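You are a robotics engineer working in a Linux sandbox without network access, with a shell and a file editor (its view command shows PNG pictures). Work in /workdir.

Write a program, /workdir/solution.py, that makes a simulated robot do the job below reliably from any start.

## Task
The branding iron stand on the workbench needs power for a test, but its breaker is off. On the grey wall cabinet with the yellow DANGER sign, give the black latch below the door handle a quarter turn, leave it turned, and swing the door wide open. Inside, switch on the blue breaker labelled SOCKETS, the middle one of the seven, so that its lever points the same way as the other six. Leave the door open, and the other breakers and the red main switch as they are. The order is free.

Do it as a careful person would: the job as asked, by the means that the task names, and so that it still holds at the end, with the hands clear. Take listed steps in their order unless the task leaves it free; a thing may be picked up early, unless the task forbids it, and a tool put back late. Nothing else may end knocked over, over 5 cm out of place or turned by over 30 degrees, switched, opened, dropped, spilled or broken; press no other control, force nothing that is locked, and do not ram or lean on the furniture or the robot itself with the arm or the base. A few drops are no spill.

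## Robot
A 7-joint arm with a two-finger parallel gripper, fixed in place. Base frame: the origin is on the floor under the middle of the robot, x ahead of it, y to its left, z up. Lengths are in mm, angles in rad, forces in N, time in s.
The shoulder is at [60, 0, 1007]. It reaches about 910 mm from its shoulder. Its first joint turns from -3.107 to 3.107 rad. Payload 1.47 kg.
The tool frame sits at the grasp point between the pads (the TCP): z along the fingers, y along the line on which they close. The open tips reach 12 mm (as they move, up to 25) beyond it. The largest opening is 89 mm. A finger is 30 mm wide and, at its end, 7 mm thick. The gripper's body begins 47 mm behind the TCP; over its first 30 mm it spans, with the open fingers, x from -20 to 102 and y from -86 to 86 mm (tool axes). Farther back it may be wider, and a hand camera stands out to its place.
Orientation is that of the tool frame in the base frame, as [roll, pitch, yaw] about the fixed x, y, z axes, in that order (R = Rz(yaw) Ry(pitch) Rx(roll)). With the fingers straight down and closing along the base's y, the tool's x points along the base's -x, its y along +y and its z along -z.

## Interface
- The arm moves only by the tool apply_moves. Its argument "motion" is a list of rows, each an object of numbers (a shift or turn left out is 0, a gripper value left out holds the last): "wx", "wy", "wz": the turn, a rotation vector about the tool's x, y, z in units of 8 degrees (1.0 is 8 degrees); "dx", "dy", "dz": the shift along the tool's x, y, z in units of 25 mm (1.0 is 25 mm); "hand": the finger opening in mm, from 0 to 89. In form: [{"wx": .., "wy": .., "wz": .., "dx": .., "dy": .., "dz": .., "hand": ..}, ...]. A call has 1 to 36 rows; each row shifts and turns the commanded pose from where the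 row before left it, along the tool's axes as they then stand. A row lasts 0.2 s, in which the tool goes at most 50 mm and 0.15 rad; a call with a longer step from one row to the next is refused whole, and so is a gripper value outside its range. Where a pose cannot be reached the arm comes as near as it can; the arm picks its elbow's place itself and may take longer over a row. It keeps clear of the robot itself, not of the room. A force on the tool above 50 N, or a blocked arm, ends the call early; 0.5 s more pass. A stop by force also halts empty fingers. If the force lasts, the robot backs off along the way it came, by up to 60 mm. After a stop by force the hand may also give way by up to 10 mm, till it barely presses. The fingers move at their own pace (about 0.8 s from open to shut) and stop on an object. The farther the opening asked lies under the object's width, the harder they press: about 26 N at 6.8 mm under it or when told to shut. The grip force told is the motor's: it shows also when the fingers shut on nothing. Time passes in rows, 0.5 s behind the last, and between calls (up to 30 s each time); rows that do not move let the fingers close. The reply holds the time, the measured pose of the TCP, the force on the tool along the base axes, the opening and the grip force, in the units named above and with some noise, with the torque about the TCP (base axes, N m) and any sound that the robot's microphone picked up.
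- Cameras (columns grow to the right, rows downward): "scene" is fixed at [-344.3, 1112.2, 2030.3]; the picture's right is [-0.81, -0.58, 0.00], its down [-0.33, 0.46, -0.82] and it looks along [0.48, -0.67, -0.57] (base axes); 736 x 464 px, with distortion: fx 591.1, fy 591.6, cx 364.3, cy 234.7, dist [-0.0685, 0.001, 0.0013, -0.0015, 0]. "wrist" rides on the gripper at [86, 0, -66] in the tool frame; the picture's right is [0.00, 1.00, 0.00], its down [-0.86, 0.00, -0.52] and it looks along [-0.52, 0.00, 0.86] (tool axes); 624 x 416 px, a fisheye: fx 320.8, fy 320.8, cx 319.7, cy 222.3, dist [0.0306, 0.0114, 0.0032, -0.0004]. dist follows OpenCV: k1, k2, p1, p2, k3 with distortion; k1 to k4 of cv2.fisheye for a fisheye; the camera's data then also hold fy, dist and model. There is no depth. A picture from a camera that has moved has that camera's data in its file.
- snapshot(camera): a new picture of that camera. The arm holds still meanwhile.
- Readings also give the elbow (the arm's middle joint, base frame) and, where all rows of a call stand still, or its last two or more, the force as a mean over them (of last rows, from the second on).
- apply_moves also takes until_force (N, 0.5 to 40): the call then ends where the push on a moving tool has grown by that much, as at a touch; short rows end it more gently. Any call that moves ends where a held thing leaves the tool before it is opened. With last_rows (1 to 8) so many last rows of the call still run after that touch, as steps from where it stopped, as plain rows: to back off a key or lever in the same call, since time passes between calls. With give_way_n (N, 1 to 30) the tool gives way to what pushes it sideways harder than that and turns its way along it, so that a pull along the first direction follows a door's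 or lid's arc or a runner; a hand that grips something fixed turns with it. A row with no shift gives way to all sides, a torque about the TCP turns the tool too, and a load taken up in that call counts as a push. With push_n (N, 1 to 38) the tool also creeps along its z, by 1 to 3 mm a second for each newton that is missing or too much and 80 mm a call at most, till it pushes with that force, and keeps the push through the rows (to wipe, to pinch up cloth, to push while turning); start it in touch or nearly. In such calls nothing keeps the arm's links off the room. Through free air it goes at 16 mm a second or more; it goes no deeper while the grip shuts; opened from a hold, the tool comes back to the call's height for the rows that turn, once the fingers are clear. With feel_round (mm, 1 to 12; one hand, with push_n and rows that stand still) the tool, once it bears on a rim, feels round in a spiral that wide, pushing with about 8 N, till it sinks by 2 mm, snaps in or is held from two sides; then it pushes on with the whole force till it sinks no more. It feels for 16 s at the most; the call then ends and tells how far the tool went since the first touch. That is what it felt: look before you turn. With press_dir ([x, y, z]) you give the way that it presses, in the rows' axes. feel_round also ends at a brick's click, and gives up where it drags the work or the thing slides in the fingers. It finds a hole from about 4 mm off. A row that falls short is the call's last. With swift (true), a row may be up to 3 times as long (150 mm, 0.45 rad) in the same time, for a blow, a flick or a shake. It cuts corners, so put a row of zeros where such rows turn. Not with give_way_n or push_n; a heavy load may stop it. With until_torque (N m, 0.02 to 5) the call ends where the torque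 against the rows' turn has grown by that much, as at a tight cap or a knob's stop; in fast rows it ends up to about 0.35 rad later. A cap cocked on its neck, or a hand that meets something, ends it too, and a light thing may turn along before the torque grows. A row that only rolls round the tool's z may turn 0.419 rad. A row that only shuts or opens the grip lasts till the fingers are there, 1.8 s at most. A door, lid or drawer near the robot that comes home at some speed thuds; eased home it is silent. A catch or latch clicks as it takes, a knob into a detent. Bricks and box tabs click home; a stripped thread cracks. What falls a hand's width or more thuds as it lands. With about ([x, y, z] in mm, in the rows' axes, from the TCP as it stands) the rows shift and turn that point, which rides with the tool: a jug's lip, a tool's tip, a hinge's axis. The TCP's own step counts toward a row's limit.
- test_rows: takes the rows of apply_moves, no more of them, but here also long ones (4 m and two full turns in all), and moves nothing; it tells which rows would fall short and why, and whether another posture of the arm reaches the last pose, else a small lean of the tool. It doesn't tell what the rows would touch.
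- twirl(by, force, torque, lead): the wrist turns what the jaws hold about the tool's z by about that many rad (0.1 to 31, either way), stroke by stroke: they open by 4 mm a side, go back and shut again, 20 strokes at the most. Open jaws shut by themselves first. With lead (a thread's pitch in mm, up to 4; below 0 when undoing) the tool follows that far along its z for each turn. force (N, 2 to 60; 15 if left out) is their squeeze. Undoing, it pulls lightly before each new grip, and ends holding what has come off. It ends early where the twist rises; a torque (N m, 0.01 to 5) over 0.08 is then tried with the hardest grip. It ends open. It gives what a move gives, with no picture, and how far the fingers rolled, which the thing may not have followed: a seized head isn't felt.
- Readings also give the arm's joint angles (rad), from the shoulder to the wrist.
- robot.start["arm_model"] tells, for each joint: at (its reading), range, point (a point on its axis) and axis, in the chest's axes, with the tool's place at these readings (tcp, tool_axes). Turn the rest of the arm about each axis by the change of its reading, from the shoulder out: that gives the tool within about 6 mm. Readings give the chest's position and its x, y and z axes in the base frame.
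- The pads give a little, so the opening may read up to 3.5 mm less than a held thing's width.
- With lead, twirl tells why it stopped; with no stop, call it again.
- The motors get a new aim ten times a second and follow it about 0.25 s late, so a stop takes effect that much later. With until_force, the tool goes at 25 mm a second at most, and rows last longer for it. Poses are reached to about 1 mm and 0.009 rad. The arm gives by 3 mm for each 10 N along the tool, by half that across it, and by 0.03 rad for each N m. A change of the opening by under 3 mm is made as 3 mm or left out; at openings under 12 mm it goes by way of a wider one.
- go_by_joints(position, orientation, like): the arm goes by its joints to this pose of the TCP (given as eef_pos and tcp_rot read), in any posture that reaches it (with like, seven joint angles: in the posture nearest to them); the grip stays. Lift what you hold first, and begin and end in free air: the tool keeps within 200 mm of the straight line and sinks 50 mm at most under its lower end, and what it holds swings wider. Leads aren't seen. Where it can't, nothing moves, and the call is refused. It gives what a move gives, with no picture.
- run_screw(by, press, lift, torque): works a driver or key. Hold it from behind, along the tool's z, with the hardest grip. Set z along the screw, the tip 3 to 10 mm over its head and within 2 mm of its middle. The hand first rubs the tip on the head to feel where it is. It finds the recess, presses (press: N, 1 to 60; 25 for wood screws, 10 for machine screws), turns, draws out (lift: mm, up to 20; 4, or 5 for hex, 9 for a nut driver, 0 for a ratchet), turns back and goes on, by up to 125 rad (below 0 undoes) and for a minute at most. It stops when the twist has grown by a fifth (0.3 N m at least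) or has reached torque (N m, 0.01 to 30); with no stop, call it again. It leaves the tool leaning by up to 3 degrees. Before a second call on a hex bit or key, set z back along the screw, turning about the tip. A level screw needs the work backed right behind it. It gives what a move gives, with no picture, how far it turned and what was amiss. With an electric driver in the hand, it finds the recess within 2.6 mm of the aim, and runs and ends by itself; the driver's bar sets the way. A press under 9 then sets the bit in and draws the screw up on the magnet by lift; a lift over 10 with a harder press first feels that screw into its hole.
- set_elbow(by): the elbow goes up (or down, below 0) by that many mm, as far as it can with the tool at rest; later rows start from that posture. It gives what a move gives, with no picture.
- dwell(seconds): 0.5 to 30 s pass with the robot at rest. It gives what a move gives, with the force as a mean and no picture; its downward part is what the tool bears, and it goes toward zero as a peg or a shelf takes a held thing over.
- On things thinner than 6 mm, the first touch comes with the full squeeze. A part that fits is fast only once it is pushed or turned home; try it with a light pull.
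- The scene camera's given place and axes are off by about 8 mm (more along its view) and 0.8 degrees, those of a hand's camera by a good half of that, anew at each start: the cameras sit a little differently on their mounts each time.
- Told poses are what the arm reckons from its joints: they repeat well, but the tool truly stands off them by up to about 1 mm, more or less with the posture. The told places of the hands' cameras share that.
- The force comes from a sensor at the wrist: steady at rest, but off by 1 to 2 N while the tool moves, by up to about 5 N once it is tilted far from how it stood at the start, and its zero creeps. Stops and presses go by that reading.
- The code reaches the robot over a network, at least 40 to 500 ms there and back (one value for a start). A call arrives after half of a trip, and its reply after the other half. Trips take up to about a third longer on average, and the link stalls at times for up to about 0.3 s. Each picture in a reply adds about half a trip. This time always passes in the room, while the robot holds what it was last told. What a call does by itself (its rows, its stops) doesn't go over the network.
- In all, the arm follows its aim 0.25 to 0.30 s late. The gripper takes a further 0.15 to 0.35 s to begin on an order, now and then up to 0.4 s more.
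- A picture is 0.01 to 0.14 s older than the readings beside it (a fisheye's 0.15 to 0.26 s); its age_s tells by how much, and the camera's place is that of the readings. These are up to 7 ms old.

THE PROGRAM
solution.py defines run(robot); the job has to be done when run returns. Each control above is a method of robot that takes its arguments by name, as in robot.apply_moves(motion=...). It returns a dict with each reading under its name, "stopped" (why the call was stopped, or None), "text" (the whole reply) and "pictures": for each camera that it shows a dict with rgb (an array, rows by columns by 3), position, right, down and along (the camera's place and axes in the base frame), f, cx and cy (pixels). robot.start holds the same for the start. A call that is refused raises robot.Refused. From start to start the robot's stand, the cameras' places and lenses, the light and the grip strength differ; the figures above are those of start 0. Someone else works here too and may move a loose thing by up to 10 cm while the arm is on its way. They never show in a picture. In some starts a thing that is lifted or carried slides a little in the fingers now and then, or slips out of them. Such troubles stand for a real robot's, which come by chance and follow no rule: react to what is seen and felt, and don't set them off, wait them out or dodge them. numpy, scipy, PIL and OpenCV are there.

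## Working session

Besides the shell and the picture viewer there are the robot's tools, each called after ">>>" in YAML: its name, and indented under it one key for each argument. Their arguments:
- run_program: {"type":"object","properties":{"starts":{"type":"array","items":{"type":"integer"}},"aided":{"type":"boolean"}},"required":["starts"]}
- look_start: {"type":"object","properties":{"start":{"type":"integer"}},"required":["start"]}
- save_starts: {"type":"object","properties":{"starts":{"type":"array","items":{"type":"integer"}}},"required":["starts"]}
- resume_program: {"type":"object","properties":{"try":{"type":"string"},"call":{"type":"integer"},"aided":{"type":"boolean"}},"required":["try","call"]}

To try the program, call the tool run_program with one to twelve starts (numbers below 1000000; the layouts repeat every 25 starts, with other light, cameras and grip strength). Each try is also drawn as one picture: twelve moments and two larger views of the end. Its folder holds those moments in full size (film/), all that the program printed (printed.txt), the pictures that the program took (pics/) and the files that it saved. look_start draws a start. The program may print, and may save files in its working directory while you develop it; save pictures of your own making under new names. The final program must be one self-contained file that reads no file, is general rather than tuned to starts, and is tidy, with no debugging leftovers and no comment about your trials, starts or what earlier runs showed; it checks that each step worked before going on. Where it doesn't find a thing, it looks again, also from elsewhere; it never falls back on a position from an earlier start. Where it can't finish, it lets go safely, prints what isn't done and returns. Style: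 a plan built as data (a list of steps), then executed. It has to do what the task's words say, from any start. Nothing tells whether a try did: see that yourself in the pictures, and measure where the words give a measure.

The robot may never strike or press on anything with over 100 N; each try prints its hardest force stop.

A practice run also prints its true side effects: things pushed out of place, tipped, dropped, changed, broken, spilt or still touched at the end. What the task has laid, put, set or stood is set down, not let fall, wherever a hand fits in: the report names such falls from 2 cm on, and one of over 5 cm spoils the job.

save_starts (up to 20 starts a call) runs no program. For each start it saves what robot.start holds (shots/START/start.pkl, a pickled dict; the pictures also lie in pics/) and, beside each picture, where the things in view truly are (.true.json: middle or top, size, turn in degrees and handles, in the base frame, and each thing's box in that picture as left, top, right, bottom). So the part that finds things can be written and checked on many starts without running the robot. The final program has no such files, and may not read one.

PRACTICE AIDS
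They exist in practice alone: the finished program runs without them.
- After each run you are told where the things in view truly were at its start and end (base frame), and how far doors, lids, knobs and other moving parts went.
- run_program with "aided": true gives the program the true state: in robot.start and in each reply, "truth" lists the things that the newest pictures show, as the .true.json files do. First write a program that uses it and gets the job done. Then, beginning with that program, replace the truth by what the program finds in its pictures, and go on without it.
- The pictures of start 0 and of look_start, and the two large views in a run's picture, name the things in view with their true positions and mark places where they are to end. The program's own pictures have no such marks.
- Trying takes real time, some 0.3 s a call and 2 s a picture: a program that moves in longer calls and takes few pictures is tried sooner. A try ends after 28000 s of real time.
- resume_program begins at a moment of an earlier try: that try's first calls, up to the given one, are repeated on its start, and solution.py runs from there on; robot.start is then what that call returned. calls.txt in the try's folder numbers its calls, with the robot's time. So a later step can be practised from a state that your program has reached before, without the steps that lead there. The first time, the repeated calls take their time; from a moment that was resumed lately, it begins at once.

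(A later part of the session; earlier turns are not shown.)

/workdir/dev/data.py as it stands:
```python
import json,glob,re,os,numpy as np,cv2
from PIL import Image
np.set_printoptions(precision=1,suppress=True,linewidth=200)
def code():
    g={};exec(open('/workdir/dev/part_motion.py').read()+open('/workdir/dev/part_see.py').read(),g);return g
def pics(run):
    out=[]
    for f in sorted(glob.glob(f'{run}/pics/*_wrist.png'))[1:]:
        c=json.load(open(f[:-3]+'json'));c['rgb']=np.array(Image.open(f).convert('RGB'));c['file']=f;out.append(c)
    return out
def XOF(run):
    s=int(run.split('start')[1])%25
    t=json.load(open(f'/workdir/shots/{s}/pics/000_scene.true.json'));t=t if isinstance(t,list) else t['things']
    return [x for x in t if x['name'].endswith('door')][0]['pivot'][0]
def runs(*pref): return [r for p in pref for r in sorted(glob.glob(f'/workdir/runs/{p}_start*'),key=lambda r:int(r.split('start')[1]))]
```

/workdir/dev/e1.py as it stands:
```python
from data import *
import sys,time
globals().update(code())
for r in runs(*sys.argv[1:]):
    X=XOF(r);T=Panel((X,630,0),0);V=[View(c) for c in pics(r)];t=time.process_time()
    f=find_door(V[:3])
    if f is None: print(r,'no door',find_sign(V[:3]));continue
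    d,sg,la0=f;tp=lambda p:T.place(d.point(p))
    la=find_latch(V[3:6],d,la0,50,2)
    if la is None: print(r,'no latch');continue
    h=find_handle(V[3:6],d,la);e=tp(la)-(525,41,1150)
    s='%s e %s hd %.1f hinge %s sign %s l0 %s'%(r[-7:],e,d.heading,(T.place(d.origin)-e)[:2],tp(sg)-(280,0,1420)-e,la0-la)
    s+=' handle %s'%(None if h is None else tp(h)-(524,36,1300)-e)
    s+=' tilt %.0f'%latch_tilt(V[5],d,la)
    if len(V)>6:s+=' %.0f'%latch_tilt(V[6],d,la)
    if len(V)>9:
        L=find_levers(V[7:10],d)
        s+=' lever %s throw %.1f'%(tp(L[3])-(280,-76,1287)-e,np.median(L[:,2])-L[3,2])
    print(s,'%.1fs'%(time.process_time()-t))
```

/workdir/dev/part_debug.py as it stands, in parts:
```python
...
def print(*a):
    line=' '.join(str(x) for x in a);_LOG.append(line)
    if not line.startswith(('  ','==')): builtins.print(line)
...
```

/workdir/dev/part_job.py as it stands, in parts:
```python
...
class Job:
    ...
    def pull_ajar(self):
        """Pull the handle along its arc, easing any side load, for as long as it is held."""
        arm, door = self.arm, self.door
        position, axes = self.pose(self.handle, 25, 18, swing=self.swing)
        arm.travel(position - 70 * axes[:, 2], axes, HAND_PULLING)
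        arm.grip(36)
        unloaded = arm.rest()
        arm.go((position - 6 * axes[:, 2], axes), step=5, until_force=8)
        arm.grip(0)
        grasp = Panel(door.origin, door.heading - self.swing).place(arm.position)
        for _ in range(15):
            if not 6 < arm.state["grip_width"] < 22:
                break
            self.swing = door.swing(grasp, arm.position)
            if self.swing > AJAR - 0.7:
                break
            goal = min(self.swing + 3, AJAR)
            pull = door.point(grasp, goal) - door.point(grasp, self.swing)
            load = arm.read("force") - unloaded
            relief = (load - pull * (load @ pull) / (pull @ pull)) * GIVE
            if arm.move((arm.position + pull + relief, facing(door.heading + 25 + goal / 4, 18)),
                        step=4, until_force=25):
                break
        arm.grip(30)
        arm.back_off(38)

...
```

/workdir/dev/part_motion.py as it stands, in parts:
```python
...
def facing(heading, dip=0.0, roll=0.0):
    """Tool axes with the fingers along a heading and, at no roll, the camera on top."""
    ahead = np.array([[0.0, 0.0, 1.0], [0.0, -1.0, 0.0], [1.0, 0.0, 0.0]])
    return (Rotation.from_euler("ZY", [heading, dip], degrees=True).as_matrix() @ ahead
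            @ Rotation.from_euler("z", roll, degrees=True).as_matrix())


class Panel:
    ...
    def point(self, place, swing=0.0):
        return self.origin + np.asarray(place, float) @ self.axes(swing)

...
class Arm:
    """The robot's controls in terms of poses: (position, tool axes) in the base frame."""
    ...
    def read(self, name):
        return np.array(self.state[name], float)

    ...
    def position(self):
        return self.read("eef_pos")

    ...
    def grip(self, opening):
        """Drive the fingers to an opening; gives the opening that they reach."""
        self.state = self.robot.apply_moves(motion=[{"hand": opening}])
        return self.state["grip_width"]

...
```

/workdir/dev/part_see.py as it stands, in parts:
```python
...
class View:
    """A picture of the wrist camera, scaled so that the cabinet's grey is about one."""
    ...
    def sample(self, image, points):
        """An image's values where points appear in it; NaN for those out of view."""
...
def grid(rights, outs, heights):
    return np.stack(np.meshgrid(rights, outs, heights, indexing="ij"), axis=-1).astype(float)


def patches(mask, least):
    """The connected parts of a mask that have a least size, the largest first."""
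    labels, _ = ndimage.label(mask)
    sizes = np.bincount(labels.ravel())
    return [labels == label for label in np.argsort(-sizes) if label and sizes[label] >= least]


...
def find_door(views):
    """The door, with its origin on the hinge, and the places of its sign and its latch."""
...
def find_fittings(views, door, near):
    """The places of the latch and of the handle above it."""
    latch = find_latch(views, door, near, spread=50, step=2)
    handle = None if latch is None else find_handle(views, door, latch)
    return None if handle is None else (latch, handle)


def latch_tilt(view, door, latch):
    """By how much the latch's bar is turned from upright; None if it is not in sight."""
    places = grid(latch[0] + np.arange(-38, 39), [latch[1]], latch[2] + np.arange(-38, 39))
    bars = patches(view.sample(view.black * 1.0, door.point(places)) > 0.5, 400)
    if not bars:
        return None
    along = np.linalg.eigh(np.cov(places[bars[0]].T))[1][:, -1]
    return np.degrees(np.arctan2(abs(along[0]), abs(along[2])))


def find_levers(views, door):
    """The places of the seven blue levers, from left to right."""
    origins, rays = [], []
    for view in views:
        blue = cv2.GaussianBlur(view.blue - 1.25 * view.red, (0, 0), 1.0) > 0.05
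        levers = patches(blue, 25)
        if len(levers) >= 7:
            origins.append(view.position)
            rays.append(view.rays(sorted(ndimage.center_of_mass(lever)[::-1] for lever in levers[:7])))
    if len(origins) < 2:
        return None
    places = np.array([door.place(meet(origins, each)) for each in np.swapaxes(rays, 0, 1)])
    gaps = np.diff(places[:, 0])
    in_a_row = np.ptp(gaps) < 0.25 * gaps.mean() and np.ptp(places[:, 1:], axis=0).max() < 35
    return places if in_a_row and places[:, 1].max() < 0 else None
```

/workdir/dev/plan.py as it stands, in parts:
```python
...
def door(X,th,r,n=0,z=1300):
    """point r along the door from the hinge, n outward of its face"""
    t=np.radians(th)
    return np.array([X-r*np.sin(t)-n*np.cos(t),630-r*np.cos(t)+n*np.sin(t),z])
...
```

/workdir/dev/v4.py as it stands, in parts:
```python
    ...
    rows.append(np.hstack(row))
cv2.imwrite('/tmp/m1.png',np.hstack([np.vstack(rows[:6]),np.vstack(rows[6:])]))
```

>>> run_program:
  starts: [11,10,5]

```text
start 11: the program ran to its end; ended at 250 s after 138 calls; force stops 0; side effects: none; picture: runs/016_start11/film.png
truly, at the start (base frame, mm): distribution board door latch middle [546.0, 98.0, 1150.0], turned to -0.0 degrees (shut 0.0, open 90.0); distribution board door middle [580.0, 349.0, 1300.0], turned to 0.0 degrees (shut 0.0, open 110.0); distribution board main switch middle [617.0, -10.0, 1305.0], turned to 90.0 degrees (shut 0.0, open 90.0)
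truly, at the end (base frame, mm): distribution board door middle [305.0, 719.0, 1300.0], turned to 110.0 degrees (shut 0.0, open 110.0); sockets breaker middle [648.0, 350.0, 1303.0], turned to 30.0 degrees (shut -30.0, open 30.0); machines breaker middle [648.0, 420.0, 1303.0], turned to 30.0 degrees (shut -30.0, open 30.0); lights breaker middle [648.0, 280.0, 1303.0], turned to 30.0 degrees (shut -30.0, open 30.0); air breaker middle [648.0, 490.0, 1303.0], turned to 30.0 degrees (shut -30.0, open 30.0); door breaker middle [648.0, 210.0, 1303.0], turned to 30.0 degrees (shut -30.0, open 30.0); crane breaker middle [648.0, 560.0, 1303.0], turned to 30.0 degrees (shut -30.0, open 30.0); heat breaker middle [648.0, 140.0, 1303.0], turned to 30.0 degrees (shut -30.0, open 30.0); distribution board main switch middle [617.0, -10.0, 1305.0], turned to 90.0 degrees (shut 0.0, open 90.0)
truly, parts that move: distribution board door latch turns from 0 (shut) to 90 (open) degrees: -0 at the start, -0 to 90 on the way, 90 at the end; distribution board door turns from 0 (shut) to 110 (open) degrees: 0 at the start, 0 to 110 on the way, 110 at the end; distribution board main switch turns from 0 (shut) to 90 (open) degrees: 90 at the start, 90 to 90 on the way, 90 at the end; sockets breaker turns from -30 (shut) to 30 (open) degrees: -30 at the start, -30 to 30 on the way, 30 at the end; machines breaker turns from -30 (shut) to 30 (open) degrees: 30 at the start, 30 to 30 on the way, 30 at the end; air breaker turns from -30 (shut) to 30 (open) degrees: 30 at the start, 30 to 30 on the way, 30 at the end; lights breaker turns from -30 (shut) to 30 (open) degrees: 30 at the start, 30 to 30 on the way, 30 at the end; crane breaker turns from -30 (shut) to 30 (open) degrees: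 30 at the start, 30 to 30 on the way, 30 at the end
The latch is turned, the door stands wide open and the SOCKETS breaker is on.

start 10: the program ran to its end; ended at 270 s after 135 calls; force stops 0; side effects: none; picture: runs/016_start10/film.png
truly, at the start (base frame, mm): distribution board door latch middle [496.0, 98.0, 1150.0], turned to -0.0 degrees (shut 0.0, open 90.0); distribution board door middle [530.0, 349.0, 1300.0], turned to 0.0 degrees (shut 0.0, open 110.0); distribution board main switch middle [567.0, -10.0, 1305.0], turned to 90.0 degrees (shut 0.0, open 90.0)
truly, at the end (base frame, mm): distribution board door middle [255.0, 719.0, 1300.0], turned to 110.0 degrees (shut 0.0, open 110.0); sockets breaker middle [598.0, 350.0, 1303.0], turned to 30.0 degrees (shut -30.0, open 30.0); machines breaker middle [598.0, 420.0, 1303.0], turned to 30.0 degrees (shut -30.0, open 30.0); lights breaker middle [598.0, 280.0, 1303.0], turned to 30.0 degrees (shut -30.0, open 30.0); air breaker middle [598.0, 490.0, 1303.0], turned to 30.0 degrees (shut -30.0, open 30.0); door breaker middle [598.0, 210.0, 1303.0], turned to 30.0 degrees (shut -30.0, open 30.0); crane breaker middle [598.0, 560.0, 1303.0], turned to 30.0 degrees (shut -30.0, open 30.0); heat breaker middle [598.0, 140.0, 1303.0], turned to 30.0 degrees (shut -30.0, open 30.0); distribution board main switch middle [567.0, -10.0, 1305.0], turned to 90.0 degrees (shut 0.0, open 90.0)
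truly, parts that move: distribution board door latch turns from 0 (shut) to 90 (open) degrees: -0 at the start, -0 to 90 on the way, 90 at the end; distribution board door turns from 0 (shut) to 110 (open) degrees: 0 at the start, 0 to 110 on the way, 110 at the end; distribution board main switch turns from 0 (shut) to 90 (open) degrees: 90 at the start, 90 to 90 on the way, 90 at the end; sockets breaker turns from -30 (shut) to 30 (open) degrees: -30 at the start, -30 to 30 on the way, 30 at the end; machines breaker turns from -30 (shut) to 30 (open) degrees: 30 at the start, 30 to 30 on the way, 30 at the end; air breaker turns from -30 (shut) to 30 (open) degrees: 30 at the start, 30 to 30 on the way, 30 at the end; lights breaker turns from -30 (shut) to 30 (open) degrees: 30 at the start, 30 to 30 on the way, 30 at the end; crane breaker turns from -30 (shut) to 30 (open) degrees: 30 at the start, 30 to 30 on the way, 30 at the end
The latch is turned, the door stands wide open and the SOCKETS breaker is on.

start 5: the program ran to its end; ended at 264 s after 135 calls; force stops 0; side effects: none; picture: runs/016_start5/film.png
truly, at the start (base frame, mm): distribution board door latch middle [546.0, 98.0, 1150.0], turned to -0.0 degrees (shut 0.0, open 90.0); distribution board door middle [580.0, 349.0, 1300.0], turned to 0.0 degrees (shut 0.0, open 110.0); distribution board main switch middle [617.0, -10.0, 1305.0], turned to 90.0 degrees (shut 0.0, open 90.0)
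truly, at the end (base frame, mm): distribution board door middle [305.0, 719.0, 1300.0], turned to 110.0 degrees (shut 0.0, open 110.0); sockets breaker middle [648.0, 350.0, 1303.0], turned to 30.0 degrees (shut -30.0, open 30.0); machines breaker middle [648.0, 420.0, 1303.0], turned to 30.0 degrees (shut -30.0, open 30.0); lights breaker middle [648.0, 280.0, 1303.0], turned to 30.0 degrees (shut -30.0, open 30.0); air breaker middle [648.0, 490.0, 1303.0], turned to 30.0 degrees (shut -30.0, open 30.0); door breaker middle [648.0, 210.0, 1303.0], turned to 30.0 degrees (shut -30.0, open 30.0); crane breaker middle [648.0, 560.0, 1303.0], turned to 30.0 degrees (shut -30.0, open 30.0); heat breaker middle [648.0, 140.0, 1303.0], turned to 30.0 degrees (shut -30.0, open 30.0); distribution board main switch middle [617.0, -10.0, 1305.0], turned to 90.0 degrees (shut 0.0, open 90.0)
truly, parts that move: distribution board door latch turns from 0 (shut) to 90 (open) degrees: -0 at the start, -0 to 90 on the way, 90 at the end; distribution board door turns from 0 (shut) to 110 (open) degrees: 0 at the start, 0 to 110 on the way, 110 at the end; distribution board main switch turns from 0 (shut) to 90 (open) degrees: 90 at the start, 90 to 90 on the way, 90 at the end; sockets breaker turns from -30 (shut) to 30 (open) degrees: -30 at the start, -30 to 30 on the way, 30 at the end; machines breaker turns from -30 (shut) to 30 (open) degrees: 30 at the start, 30 to 30 on the way, 30 at the end; air breaker turns from -30 (shut) to 30 (open) degrees: 30 at the start, 30 to 30 on the way, 30 at the end; lights breaker turns from -30 (shut) to 30 (open) degrees: 30 at the start, 30 to 30 on the way, 30 at the end; crane breaker turns from -30 (shut) to 30 (open) degrees: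 30 at the start, 30 to 30 on the way, 30 at the end
The latch is turned, the door stands wide open and the SOCKETS breaker is on.
```

```bash
cd /workdir/runs; for s in 11 10 5; do grep "^==" 016_start$s/log.txt | grep ">" | tail -n +1 | cut -c1-230 | sed -n '1p;3p;4p;5p;6p;8p'; echo; done; sed -n '/== feel for/,/== swing the door/p' 016_start10/log.txt | sed 's/ q \[[^]]*\]//' | cut -c1-190
```

```text
== > hinge [ 584.72  623.03 1409.41] hd -0.3 shift [0. 0. 0.] latch [ 540.83  105.28 1150.43] handle None tilt 0.0 swing 0.0 
== > hinge [ 573.9   623.08 1409.41] hd -0.3 shift [-10.82   0.05  -0.  ] latch [ 532.6   102.29 1146.43] handle [ 534.89  102.27 1294.43] tilt 0.0 swing 0.0 
== > hinge [ 573.91  625.56 1411.97] hd -0.3 shift [-10.81   2.53   2.56] latch [ 532.61  104.77 1148.99] handle [ 534.9   104.75 1296.99] tilt 89.7 swing 0.0 
== > hinge [ 573.91  625.56 1411.97] hd -0.3 shift [-10.81   2.53   2.56] latch [ 532.61  104.77 1148.99] handle [ 534.9   104.75 1296.99] tilt 89.7 swing 21.9 
== > hinge [ 573.91  625.56 1411.97] hd -0.3 shift [-10.81   2.53   2.56] latch [ 532.61  104.77 1148.99] handle [ 534.9   104.75 1296.99] tilt 89.7 swing 110.0 
== > hinge [ 573.91  625.56 1411.97] hd -0.3 shift [-10.81   2.53   2.56] latch [ 532.61  104.77 1148.99] handle [ 534.9   104.75 1296.99] tilt 89.7 swing 110.0 ('lever', array([ 641.04,  348.8 , 1306.85]), np.float64(-0.5))

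== > hinge [ 525.35  640.55 1406.54] hd -1.2 shift [0. 0. 0.] latch [ 478.81  106.21 1142.37] handle None tilt 0.0 swing 0.0 
== > hinge [ 530.54  640.44 1406.54] hd -1.2 shift [ 5.19 -0.11  0.  ] latch [ 482.29  106.54 1142.83] handle [ 484.56  105.49 1292.83] tilt 0.0 swing 0.0 
== > hinge [ 530.47  640.68 1414.05] hd -1.2 shift [5.12 0.13 7.51] latch [ 482.22  106.77 1150.34] handle [ 484.48  105.73 1300.34] tilt 89.3 swing 0.0 
== > hinge [ 530.47  640.68 1414.05] hd -1.2 shift [5.12 0.13 7.51] latch [ 482.22  106.77 1150.34] handle [ 484.48  105.73 1300.34] tilt 89.3 swing 22.0 
== > hinge [ 530.47  640.68 1414.05] hd -1.2 shift [5.12 0.13 7.51] latch [ 482.22  106.77 1150.34] handle [ 484.48  105.73 1300.34] tilt 89.3 swing 106.7 
== > hinge [ 530.47  640.68 1414.05] hd -1.2 shift [5.12 0.13 7.51] latch [ 482.22  106.77 1150.34] handle [ 484.48  105.73 1300.34] tilt 89.3 swing 106.7 ('lever', array([ 591.39,  350.32, 1309.5 ]), np.float64(-0.2))

== > hinge [ 570.45  620.54 1405.46] hd -0.8 shift [0. 0. 0.] latch [ 521.46   97.57 1148.26] handle None tilt 0.0 swing 0.0 
== > hinge [ 579.05  620.4  1405.46] hd -0.8 shift [ 8.6  -0.13  0.  ] latch [ 532.61  100.87 1147.14] handle [ 535.81  102.82 1293.14] tilt 0.0 swing 0.0 
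== > hinge [ 579.07  624.76 1408.38] hd -0.8 shift [8.61 4.22 2.92] latch [ 532.62  105.22 1150.06] handle [ 535.82  107.18 1296.06] tilt 89.3 swing 0.0 
== > hinge [ 579.07  624.76 1408.38] hd -0.8 shift [8.61 4.22 2.92] latch [ 532.62  105.22 1150.06] handle [ 535.82  107.18 1296.06] tilt 89.3 swing 21.9 
== > hinge [ 579.07  624.76 1408.38] hd -0.8 shift [8.61 4.22 2.92] latch [ 532.62  105.22 1150.06] handle [ 535.82  107.18 1296.06] tilt 89.3 swing 109.3 
== > hinge [ 579.07  624.76 1408.38] hd -0.8 shift [8.61 4.22 2.92] latch [ 532.62  105.22 1150.06] handle [ 535.82  107.18 1296.06] tilt 89.3 swing 109.3 ('lever', array([ 638.83,  350.71, 1309.22]), np.float64(-1.0))

== feel for the latch
  . 57.5 n 3 [412.4, 108.1, 1142.7] z [ 1.   -0.02 -0.  ] roll -0.0 F [0.6, 0.1, 0.2] T [0.0, 0.04, -0.01] w 88.7 0.0  []
  . 59.6 n 1 [412.0, 108.0, 1143.4] z [ 1.   -0.01  0.  ] roll 0.0 F [0.6, 0.3, 0.2] T [-0.01, 0.03, -0.04] w 0.0 20.7  []
  . 64.5 n 27 [447.3, 107.4, 1142.8] z [ 1.   -0.02  0.  ] roll 0.0 F [-0.3, 0.2, 0.4] T [0.0, 0.01, -0.03] w 0.0 20.7 stopped in row 20: the force on the tool changed b []
  . 65.8 n 2 [422.5, 107.9, 1143.2] z [ 1.   -0.02  0.  ] roll 0.0 F [0.4, 0.2, 0.2] T [0.0, 0.03, -0.03] w 0.0 20.4  []
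== > hinge [ 530.54  640.44 1406.54] hd -1.2 shift [ 5.19 -0.11  0.  ] latch [ 482.29  106.54 1142.83] handle [ 484.56  105.49 1292.83] tilt 0.0 swing 0.0 
== give the latch a quarter turn
  . 67.0 n 1 [422.8, 107.7, 1143.5] z [ 1.   -0.01 -0.  ] roll -0.0 F [0.5, 0.2, -0.1] T [-0.01, -0.01, -0.02] w 0.0 20.0  []
  . 68.9 n 1 [422.7, 107.7, 1143.4] z [ 1.   -0.01  0.  ] roll -0.0 F [0.3, -0.1, 0.0] T [-0.01, -0.01, 0.01] w 47.6 0.0  []
  . 73.0 n 9 [467.5, 106.6, 1142.0] z [ 1.   -0.02 -0.  ] roll 0.0 F [0.4, 0.2, -0.1] T [0.0, -0.01, -0.04] w 47.6 0.1  []
  . 75.2 n 1 [467.7, 106.8, 1142.0] z [ 1.   -0.02  0.  ] roll -0.0 F [0.4, 0.1, 0.3] T [0.02, 0.0, -0.17] w 16.0 27.4  []
  . 78.3 n 4 [467.5, 104.7, 1142.0] z [ 1.   -0.03 -0.  ] roll 14.7 F [-0.4, -3.5, -0.2] T [0.23, -0.06, 0.01] w 16.0 28.2  []
  . 81.4 n 4 [466.8, 102.7, 1143.2] z [ 1.   -0.03  0.  ] roll 29.9 F [0.2, -3.4, 1.8] T [0.19, 0.04, -0.16] w 16.0 27.9  []
  . 84.5 n 4 [466.8, 101.2, 1144.2] z [ 1.   -0.03  0.01] roll 44.6 F [0.0, -4.6, 2.3] T [0.15, 0.05, -0.17] w 16.0 28.0  []
  . 87.8 n 4 [466.4, 99.8, 1146.0] z [ 1.   -0.03  0.01] roll 59.7 F [0.6, -2.0, 2.4] T [0.22, -0.12, -0.15] w 16.0 28.4  []
  . 90.9 n 4 [466.5, 98.9, 1148.0] z [ 1.   -0.03  0.01] roll 74.8 F [-0.3, -2.8, 3.3] T [0.2, -0.26, -0.03] w 16.0 28.3  []
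  . 97.8 n 36 [465.7, 98.9, 1150.5] z [ 1.   -0.03  0.01] roll 92.3 F [0.6, 0.2, -0.2] T [0.11, 0.05, -0.1] w 16.0 28.2 stopped in row 18: the torque grew by the amount a []
  . 99.5 n 1 [465.7, 98.8, 1150.5] z [ 1.   -0.03  0.01] roll 92.3 F [0.2, 0.3, 0.1] T [-0.01, 0.02, -0.05] w 47.6 0.1  []
  . 102.1 n 2 [424.2, 99.7, 1149.5] z [ 1.   -0.03  0.01] roll 92.3 F [0.2, -0.1, 0.0] T [-0.01, -0.01, 0.01] w 47.6 0.1  []
  . 105.8 n 14 [391.6, 108.7, 1221.1] z [ 1.   -0.02  0.  ] roll -0.1 F [0.4, -0.1, 0.1] T [0.0, 0.02, 0.01] w 47.6 0.1  []
  . 107.5 n 1 [391.7, 108.8, 1221.2] z [ 1.   -0.02  0.  ] roll -0.0 F [0.3, 0.2, 0.0] T [0.0, 0.01, -0.04] w 88.7 0.0  []
  . 108.7 n 1 [392.8, 109.3, 1219.8] z [ 1.   -0.02  0.  ] roll -0.0 F [0.2, 0.3, 0.1] T [-0.01, 0.02, -0.05] w 88.7 0.0  []
  . snap
== > hinge [ 530.47  640.68 1414.05] hd -1.2 shift [5.12 0.13 7.51] latch [ 482.22  106.77 1150.34] handle [ 484.48  105.73 1300.34] tilt 89.3 swing 0.0 
== pull the door ajar
  . 116.4 n 1 [423.5, 78.5, 1322.0] z [ 0.87  0.38 -0.31] roll 0.1 F [0.3, 0.4, 0.3] T [-0.05, 0.05, -0.03] w 35.7 0.1  []
  . 121.3 n 13 [479.3, 103.8, 1301.9] z [ 0.87  0.38 -0.31] roll 0.1 F [0.3, 0.3, 0.2] T [-0.03, 0.03, -0.01] w 35.4 0.0  []
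  . 123.0 n 1 [479.3, 104.5, 1301.9] z [ 0.87  0.39 -0.31] roll -0.2 F [0.2, 2.7, 0.6] T [0.04, 0.18, 0.02] w 11.6 28.1  []
  . 125.6 n 8 [450.7, 107.2, 1301.7] z [ 0.87  0.39 -0.31] roll -0.2 F [0.4, 0.1, 0.0] T [0.28, 0.02, -0.12] w 11.6 28.0  []
  . 128.1 n 8 [423.8, 111.1, 1301.8] z [ 0.86  0.41 -0.31] roll -0.2 F [0.3, -3.0, 0.0] T [0.23, 0.04, -0.16] w 11.6 27.8  []
  . 130.6 n 8 [395.5, 117.0, 1301.8] z [ 0.85  0.42 -0.31] roll -0.2 F [0.5, 1.0, -0.2] T [0.35, -0.13, -0.11] w 11.6 28.0  []
  . 133.1 n 8 [368.8, 124.2, 1301.5] z [ 0.85  0.43 -0.3 ] roll -0.2 F [0.5, -0.8, -0.4] T [0.58, 0.01, -0.11] w 11.6 27.9  []
  . 135.6 n 8 [342.1, 133.0, 1301.4] z [ 0.84  0.45 -0.31] roll -0.2 F [0.5, 1.2, 0.0] T [0.6, 0.04, -0.18] w 11.6 27.6  []
  . 138.2 n 8 [315.9, 143.3, 1301.5] z [ 0.84  0.45 -0.31] roll 0.0 F [0.0, -1.3, 1.4] T [0.75, 0.11, -0.16] w 11.6 27.7  []
  . 140.7 n 8 [289.8, 155.1, 1301.3] z [ 0.84  0.46 -0.31] roll -0.1 F [0.4, 0.3, 0.0] T [0.67, 0.09, -0.18] w 11.6 27.6  []
  . 142.2 n 3 [280.5, 159.6, 1301.4] z [ 0.83  0.47 -0.31] roll -0.0 F [0.8, 0.2, -0.2] T [0.78, 0.04, -0.14] w 11.6 27.8  []
  . 143.7 n 1 [280.6, 159.6, 1301.5] z [ 0.82  0.47 -0.32] roll 1.0 F [0.1, 0.3, -0.4] T [0.0, -0.06, -0.04] w 30.3 0.1  []
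  . 146.2 n 2 [249.1, 141.3, 1313.4] z [ 0.82  0.47 -0.31] roll 1.0 F [0.3, 0.5, -0.2] T [-0.02, -0.01, -0.04] w 30.3 0.0  []
== > hinge [ 530.47  640.68 1414.05] hd -1.2 shift [5.12 0.13 7.51] latch [ 482.22  106.77 1150.34] handle [ 484.48  105.73 1300.34] tilt 89.3 swing 22.0 
== swing the door wide open
```

View /workdir/runs/016_start10/film.png

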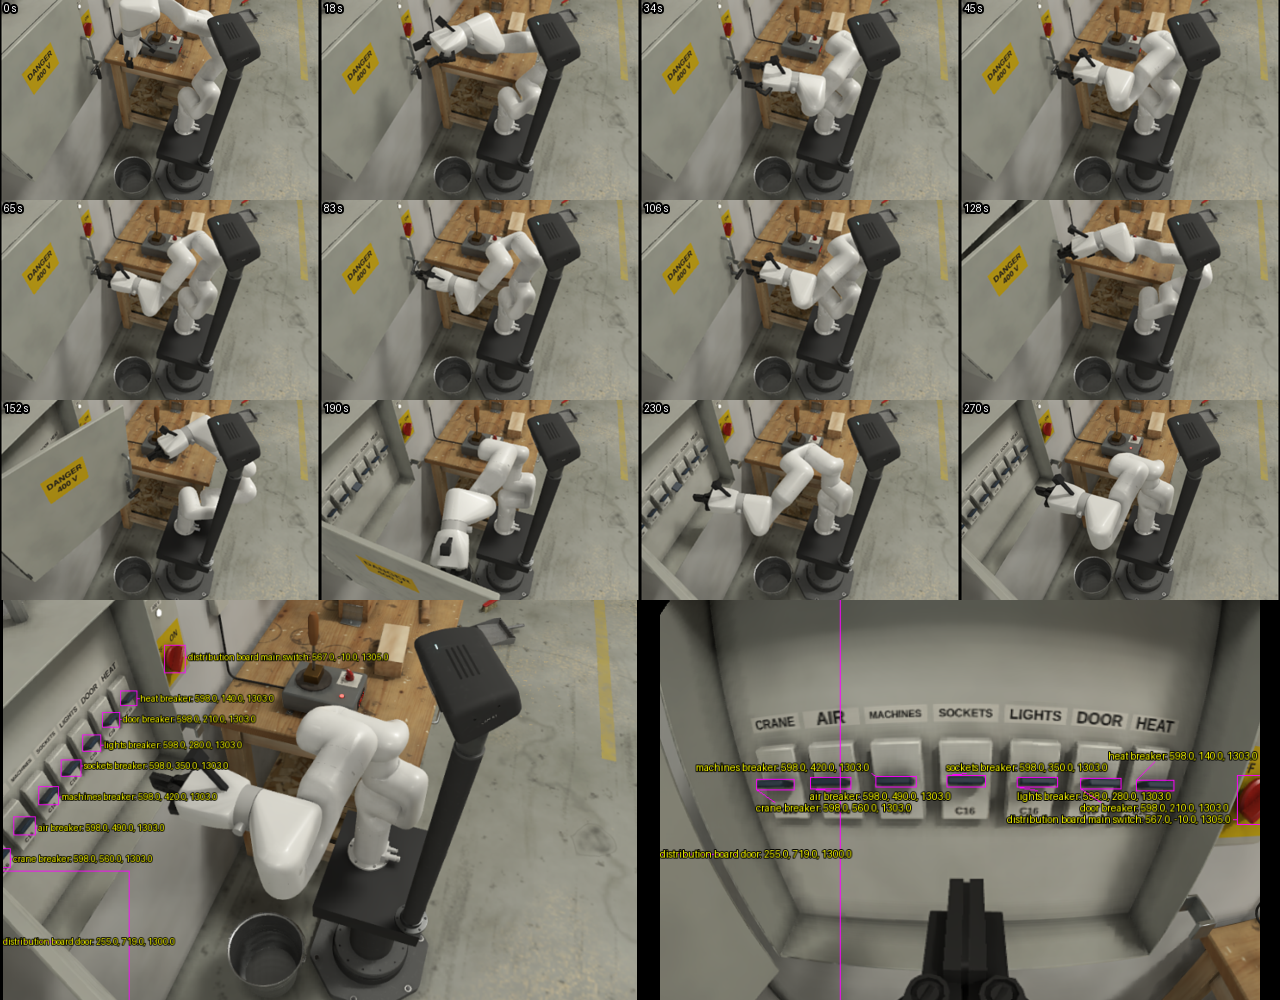

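```bash
cd /workdir/dev; python - <<'E'
s=open('part_job.py').read()
s=s.replace('''            if arm.move((arm.position + pull + relief, facing(door.heading + 25 + goal / 4, 18)),
                        step=4, until_force=25):
''','''            yaw = Rotation.from_euler("z", (goal - self.swing) / 4, degrees=True).as_matrix()
            if arm.move((arm.position + pull + relief, yaw @ arm.axes), step=4, until_force=25):
''')
open('part_job.py','w').write(s)
E
cat > part_inject.py <<'E'

# ---- forced detours
find_hinge=lambda views,door,mirror: mirror
_search=Arm.search
def search(self,poses,find):
    n=[0]
    def f(views):
        n[0]+=1
        if n[0]<=(6 if not N.get('flip') else 0): return None
        return find(views[-3:] if find is not find_door else views)
    return _search(self,poses,f)
Arm.search=search
N={}
_move=Arm.move
def move(self,*poses,**kw):
    if kw.get('turn')==4:
        N['roll']=N.get('roll',0)+1
        if N['roll'] in (4,5): return False
    if kw.get('turn')==1.2:
        N['end']=N.get('end',0)+1
        if N['end']==1: return False
    if kw.get('until_force')==25:
        N['pull']=N.get('pull',0)+1
        if N['pull']==4: self.grip(28);return False
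    if not kw and abs(poses[0][0][2]-self.position[2]-3)<1e-6:
        N['flip']=N.get('flip',0)+1
        if 6<=N['flip']<=30: return False
    return _move(self,*poses,**kw)
Arm.move=move
E
cat part_motion.py part_see.py part_job.py part_debug.py part_inject.py > ../solution.py
```

```text
(no output)
```

>>> run_program:
  starts: [4,0]

```text
start 4: the program ran to its end; ended at 257 s after 159 calls; force stops 0; side effects: none; picture: runs/017_start4/film.png
truly, at the start (base frame, mm): distribution board door latch middle [496.0, 98.0, 1150.0], turned to -0.0 degrees (shut 0.0, open 90.0); distribution board door middle [530.0, 349.0, 1300.0], turned to 0.0 degrees (shut 0.0, open 110.0); distribution board main switch middle [567.0, -10.0, 1305.0], turned to 90.0 degrees (shut 0.0, open 90.0)
truly, at the end (base frame, mm): distribution board door middle [255.0, 719.0, 1300.0], turned to 110.0 degrees (shut 0.0, open 110.0); sockets breaker middle [598.0, 350.0, 1287.0], turned to -30.0 degrees (shut -30.0, open 30.0); lights breaker middle [598.0, 280.0, 1303.0], turned to 30.0 degrees (shut -30.0, open 30.0); machines breaker middle [598.0, 420.0, 1303.0], turned to 30.0 degrees (shut -30.0, open 30.0); door breaker middle [598.0, 210.0, 1303.0], turned to 30.0 degrees (shut -30.0, open 30.0); air breaker middle [598.0, 490.0, 1303.0], turned to 30.0 degrees (shut -30.0, open 30.0); heat breaker middle [598.0, 140.0, 1303.0], turned to 30.0 degrees (shut -30.0, open 30.0); crane breaker middle [598.0, 560.0, 1303.0], turned to 30.0 degrees (shut -30.0, open 30.0); distribution board main switch middle [567.0, -10.0, 1305.0], turned to 90.0 degrees (shut 0.0, open 90.0)
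truly, parts that move: distribution board door latch turns from 0 (shut) to 90 (open) degrees: -0 at the start, -0 to 90 on the way, 90 at the end; distribution board door turns from 0 (shut) to 110 (open) degrees: 0 at the start, 0 to 110 on the way, 110 at the end; distribution board main switch turns from 0 (shut) to 90 (open) degrees: 90 at the start, 90 to 90 on the way, 90 at the end; sockets breaker turns from -30 (shut) to 30 (open) degrees: -30 at the start, -30 to -30 on the way, -30 at the end; machines breaker turns from -30 (shut) to 30 (open) degrees: 30 at the start, 30 to 30 on the way, 30 at the end; air breaker turns from -30 (shut) to 30 (open) degrees: 30 at the start, 30 to 30 on the way, 30 at the end; lights breaker turns from -30 (shut) to 30 (open) degrees: 30 at the start, 30 to 30 on the way, 30 at the end; crane breaker turns from -30 (shut) to 30 (open) degrees: 30 at the start, 30 to 30 on the way, 30 at the end
Could not find the seven breakers: nothing of the kind can be made out.
Not done: find the seven breakers; switch on the SOCKETS breaker; draw the hand clear.

start 0: the program ran to its end; ended at 315 s after 215 calls; force stops 0; side effects: none; picture: runs/017_start0/film.png
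truly, at the start (base frame, mm): distribution board door latch middle [596.0, 98.0, 1150.0], turned to -0.0 degrees (shut 0.0, open 90.0); distribution board door middle [630.0, 349.0, 1300.0], turned to 0.0 degrees (shut 0.0, open 110.0); distribution board main switch middle [667.0, -10.0, 1305.0], turned to 90.0 degrees (shut 0.0, open 90.0)
truly, at the end (base frame, mm): distribution board door middle [355.0, 719.0, 1300.0], turned to 110.0 degrees (shut 0.0, open 110.0); sockets breaker middle [698.0, 350.0, 1303.0], turned to 30.0 degrees (shut -30.0, open 30.0); lights breaker middle [698.0, 280.0, 1303.0], turned to 30.0 degrees (shut -30.0, open 30.0); machines breaker middle [698.0, 420.0, 1303.0], turned to 30.0 degrees (shut -30.0, open 30.0); door breaker middle [698.0, 210.0, 1303.0], turned to 30.0 degrees (shut -30.0, open 30.0); air breaker middle [698.0, 490.0, 1303.0], turned to 30.0 degrees (shut -30.0, open 30.0); heat breaker middle [698.0, 140.0, 1303.0], turned to 30.0 degrees (shut -30.0, open 30.0); crane breaker middle [698.0, 560.0, 1303.0], turned to 30.0 degrees (shut -30.0, open 30.0); distribution board main switch middle [667.0, -10.0, 1305.0], turned to 90.0 degrees (shut 0.0, open 90.0)
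truly, parts that move: distribution board door latch turns from 0 (shut) to 90 (open) degrees: -0 at the start, -0 to 90 on the way, 90 at the end; distribution board door turns from 0 (shut) to 110 (open) degrees: 0 at the start, 0 to 110 on the way, 110 at the end; distribution board main switch turns from 0 (shut) to 90 (open) degrees: 90 at the start, 90 to 90 on the way, 90 at the end; sockets breaker turns from -30 (shut) to 30 (open) degrees: -30 at the start, -30 to 30 on the way, 30 at the end; machines breaker turns from -30 (shut) to 30 (open) degrees: 30 at the start, 30 to 30 on the way, 30 at the end; air breaker turns from -30 (shut) to 30 (open) degrees: 30 at the start, 30 to 30 on the way, 30 at the end; lights breaker turns from -30 (shut) to 30 (open) degrees: 30 at the start, 30 to 30 on the way, 30 at the end; crane breaker turns from -30 (shut) to 30 (open) degrees: 30 at the start, 30 to 30 on the way, 30 at the end
The latch is turned, the door stands wide open and the SOCKETS breaker is on.
```

```bash
cd /workdir/dev; for s in 4 0; do grep "^==" ../runs/017_start$s/log.txt | grep ">" | sed 's/hinge.*handle//' | cut -c1-200; grep "^==" ../runs/017_start$s/log.txt | grep ">" | head -1| cut -c1-100; done; cat > v5.py <<'E'
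from data import *
globals().update(code())
P=pics('../runs/017_start4')[-6:];ims=[]
for c in P:
    v=View(c);blue = cv2.GaussianBlur(v.blue - 1.25 * v.red, (0, 0), 1.0) > 0.05
    print([int(p.sum()) for p in patches(blue,5)])
    im=c['rgb'][...,::-1].copy();im[blue]=(255,0,255);ims.append(cv2.resize(im,None,fx=.8,fy=.8))
cv2.imwrite('/tmp/m1.png',np.vstack([np.hstack(ims[:3]),np.hstack(ims[3:])]))
E
python v5.py
```

```text
== >  None tilt 0.0 swing 0.0 
== >  [ 487.03  108.36 1300.24] tilt 0.0 swing 0.0 
== >  [ 487.42  108.36 1300.24] tilt 0.0 swing 0.0 
== >  [ 487.33  104.09 1300.  ] tilt 23.2 swing 0.0 
== >  [ 487.32  103.76 1299.93] tilt 90.0 swing 0.0 
== >  [ 487.32  103.76 1299.93] tilt 90.0 swing 9.0 
== >  [ 487.32  103.76 1299.93] tilt 90.0 swing 22.0 
== >  [ 487.32  103.76 1299.93] tilt 90.0 swing 115.2 
== > hinge [ 524.58  594.51 1410.45] hd -0.4 shift [0. 0. 0.] latch [ 479.51  110.38 1150.91] handle
== >  None tilt 0.0 swing 0.0 
== >  [ 579.95  107.3  1303.01] tilt 0.0 swing 0.0 
== >  [ 588.35  107.29 1303.01] tilt 0.0 swing 0.0 
== >  [ 588.28  109.77 1298.52] tilt 25.3 swing 0.0 
== >  [ 588.19  107.45 1294.03] tilt 89.4 swing 0.0 
== >  [ 588.19  107.45 1294.03] tilt 89.4 swing 8.9 
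== >  [ 588.19  107.45 1294.03] tilt 89.4 swing 22.0 
== >  [ 588.19  107.45 1294.03] tilt 89.4 swing 116.4 
== >  [ 588.19  107.45 1294.03] tilt 89.4 swing 116.4 ('lever', array([ 699.13,  351.5 , 1285.76]), np.float64(20.5))
== >  [ 588.19  107.45 1294.03] tilt 89.4 swing 116.4 ('lever', array([ 698.32,  351.68, 1286.3 ]), np.float64(19.8))
== >  [ 588.19  107.45 1294.03] tilt 89.4 swing 116.4 ('lever', array([ 693.85,  351.38, 1306.34]), np.float64(-0.4))
== >  [ 588.19  107.45 1294.03] tilt 89.4 swing 116.4 ('lever', array([ 693.85,  351.38, 1306.34]), np.float64(-0.4))
== > hinge [ 609.99  588.01 1417.79] hd 0.1 shift [0. 0. 0.] latch [ 571.24  105.38 1158.08] handle 
[805, 255, 238, 195, 186, 137, 103]
[864, 272, 237, 230, 199, 192, 157]
[1493, 435, 351, 340, 286, 251, 206]
[1148, 377, 334, 261, 157, 144, 18, 10]
[1187, 381, 338, 265, 177, 118, 15, 12, 7, 7]
[719, 207, 192, 172, 149, 135, 114]
```

View /tmp/m1.png

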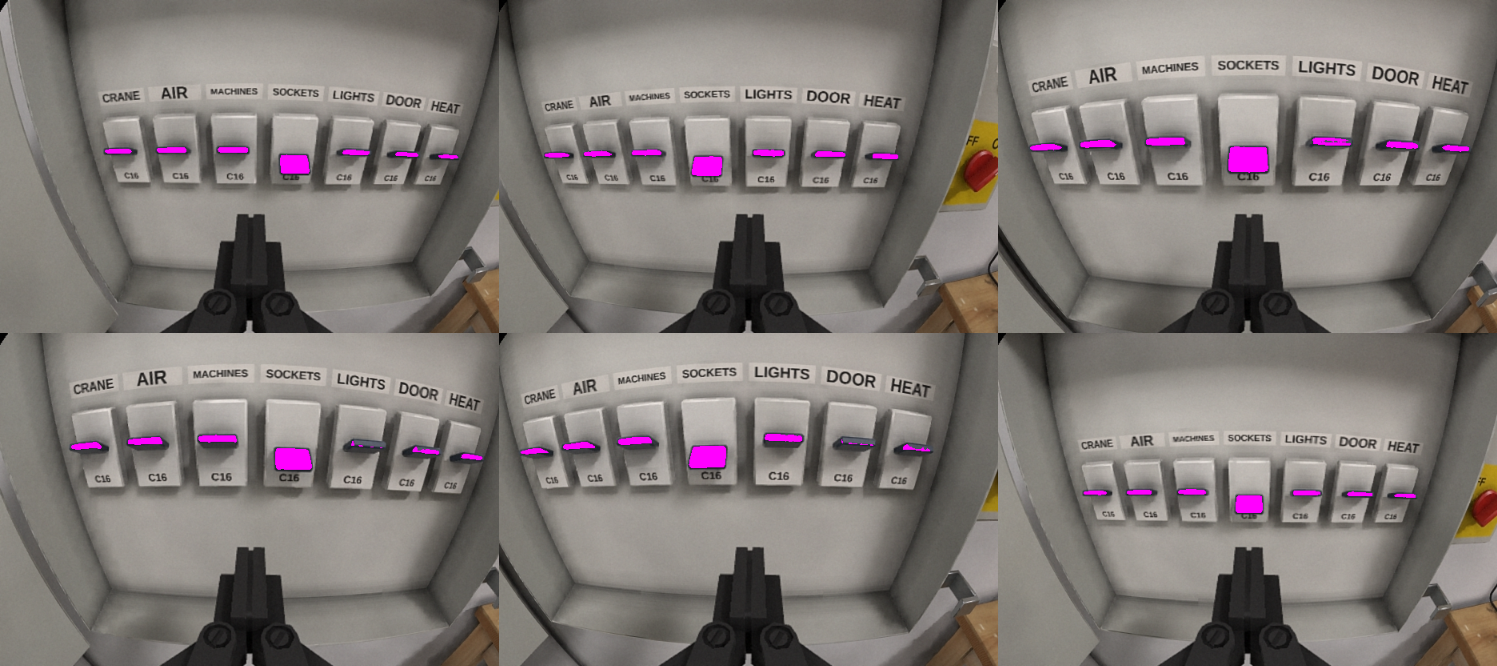

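```bash
cd /workdir/dev; python - <<'E'
s=open('part_see.py').read()
a=s.index('def latch_tilt');b=s.index('def find_levers')
s=s[:a]+'''def latch_tilt(view, door, latch):
    """By how much the latch's bar is turned anticlockwise from upright; None if it is not in sight."""
    tilts = np.radians(np.arange(-44, 136))
    along = np.stack([-np.sin(tilts), 0 * tilts, np.cos(tilts)], axis=1)
    lines = latch + np.linspace(-22, 22, 15)[:, None, None] * along
    on_bar = np.all(view.sample(view.black * 1.0, door.point(lines)) > 0.5, axis=0)
    return np.degrees(tilts[on_bar].mean()) if on_bar.any() else None


'''+s[b:]
open('part_see.py','w').write(s)
E
python e1.py 014 015 016 | sed 's/.*tilt//; s/lever.*//' | tr '\n' ';'; cat > e2.py <<'E'
from data import *
globals().update(code())
for r in runs('017'):
    V=[View(c) for c in pics(r)];d,sg,l0=find_door(V[:6]);la,h=find_fittings(V[9:12],d,l0);print([latch_tilt(v,d,la) for v in V[12:14]])
VV=[]
for r in runs('014','015','016'):
    VV+=[View(c) for c in pics(r)[7:]]
VV+=[View(c) for r in runs('017') for c in pics(r)[14:]]
print(len(VV))
for k in (1.0,1.05,1.1,1.15,1.25):
    out=[]
    for th in (0.02,0.04,0.06,0.08,0.1,0.12,0.14,0.16):
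        bad=0;extra=0
        for v in VV:
            L=patches(cv2.GaussianBlur(v.blue-k*v.red,(0,0),1.0)>th,25)
            c=np.array([ndimage.center_of_mass(l) for l in L[:7]])
            bad+=len(L)<7 or np.ptp(c[:,0])>35 or np.diff(np.sort(c[:,1])).min()<30;extra+=len(L)>7
        out.append('%.2f:%d/%d'%(th,bad,extra))
    print(k,*out)
E
python e2.py
```

```text
 -0 89 ; 0 91 ; -0 111 ; 0 92 1.0s; 0 90 ; -0 90 ; -2 106 0.8s; -1 110 ; -1 91 ; -1 92 0.8s; 0 105 ; 2 90 0.8s; 0 102 0.8s; -1 101 1.0s; -2 92 ; 0 101 ; 1 90 ;[np.float64(39.75), np.float64(101.99999999999999)]
[np.float64(37.45945945945947), np.float64(99.5)]
78
1.0 0.02:77/78 0.04:62/71 0.06:36/48 0.08:6/18 0.10:3/3 0.12:2/0 0.14:2/0 0.16:2/0
1.05 0.02:5/13 0.04:2/1 0.06:2/0 0.08:2/0 0.10:2/0 0.12:2/0 0.14:2/0 0.16:9/6
1.1 0.02:2/0 0.04:2/0 0.06:2/0 0.08:2/0 0.10:2/0 0.12:4/0 0.14:11/5 0.16:57/1
1.15 0.02:2/0 0.04:2/0 0.06:2/0 0.08:2/0 0.10:4/0 0.12:20/1 0.14:68/0 0.16:77/0
1.25 0.02:2/0 0.04:2/0 0.06:4/5 0.08:36/6 0.10:72/1 0.12:78/0 0.14:78/0 0.16:78/0
```

```bash
cd /workdir/dev; python - <<'E'
s=open('part_see.py').read()
a=s.index('def latch_tilt');b=s.index('def find_levers')
s=s[:a]+'''def latch_tilt(view, door, latch):
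    """By how much the latch's bar is turned anticlockwise from upright; None if it is not in sight.

    The bar reaches out both ways from its axle, unlike the tongue behind it.
    """
    offsets = grid(np.arange(-36, 37), [0], np.arange(-36, 37))
    black = view.sample(view.black * 1.0, door.point(latch + offsets)) > 0.5
    bars = patches(black & black[::-1, :, ::-1], 300)
    if not bars:
        return None
    right, _, up = np.linalg.eigh(np.cov(offsets[bars[0]].T))[1][:, -1]
    return (np.degrees(np.arctan2(-right, up)) + 45) % 180 - 45


'''+s[b:]
s=s.replace("view.blue - 1.25 * view.red, (0, 0), 1.0) > 0.05","view.blue - 1.1 * view.red, (0, 0), 1.0) > 0.055")
open('part_see.py','w').write(s)
E
python e1.py 014 015 016 | sed 's/.*tilt//' ; cat > e2.py <<'E'
from data import *
globals().update(code())
for r in runs('017'):
    V=[View(c) for c in pics(r)];d,sg,l0=find_door(V[:6]);la,h=find_fittings(V[9:12],d,l0);print([latch_tilt(v,d,la) for v in V[12:14]],len(V))
    for k in range(14,len(V)-2):
        L=find_levers(V[k:k+3],d);print(k,None if L is None else (d.point(L[3]),round(np.median(L[:,2])-L[3,2],1)),end=';')
    print()
E
python e2.py
```

```text
 1 91 lever [0.8 4.1 3.4] throw 19.0 0.9s
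 -0 91 lever [0.5 3.3 1.3] throw 18.6 0.8s
 -0 91 lever [1.  3.5 2.8] throw 19.2 0.8s
 1 92 0.7s
 0 91 lever [1.4 2.1 1.9] throw 19.5 0.8s
 0 90 lever [-0.4  3.8  0.9] throw 18.0 0.8s
 -0 92 0.8s
 0 92 lever [0.6 3.3 4.1] throw 18.1 0.8s
 -0 91 lever [0.4 4.  0.6] throw 19.2 0.8s
 -0 91 0.8s
 0 92 lever [1.4 4.1 4. ] throw 19.4 0.9s
 -0 90 0.8s
 0 91 0.8s
 -0 90 0.8s
 -1 90 lever [-0.4  2.6  0.7] throw 19.1 0.9s
 1 91 lever [1.2 3.8 2.9] throw 17.9 0.9s
 0 90 lever [0.8 2.8 0.6] throw 19.5 0.9s
[np.float64(37.70017046522882), np.float64(90.58729385243865)] 26
14 (array([ 690.1,  351.6, 1295.4]), np.float64(19.8));15 (array([ 690.4,  351.3, 1295.2]), np.float64(20.0));16 (array([ 690.8,  351.1, 1294.9]), np.float64(20.2));17 (array([ 691. ,  351.3, 1294.8]), np.float64(20.4));18 (array([ 691.3,  351.6, 1294.8]), np.float64(20.2));19 (array([ 689.9,  351.8, 1295.5]), np.float64(18.4));20 (array([ 689.9,  351.5, 1295.6]), np.float64(19.1));21 (array([ 682.4,  350.6, 1305. ]), np.float64(9.6));22 (array([ 679.8,  351.3, 1311.9]), np.float64(3.1));23 (array([ 684.4,  351.4, 1315.9]), np.float64(-0.6));
[np.float64(36.40127570070379), np.float64(90.97781706803636)] 20
14 (array([ 598.9,  353.4, 1286. ]), np.float64(19.4));15 (array([ 597.9,  353.1, 1286.6]), np.float64(19.6));16 (array([ 598.5,  352.9, 1286.3]), np.float64(19.9));17 (array([ 598.8,  353.1, 1286.2]), np.float64(20.2));
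```

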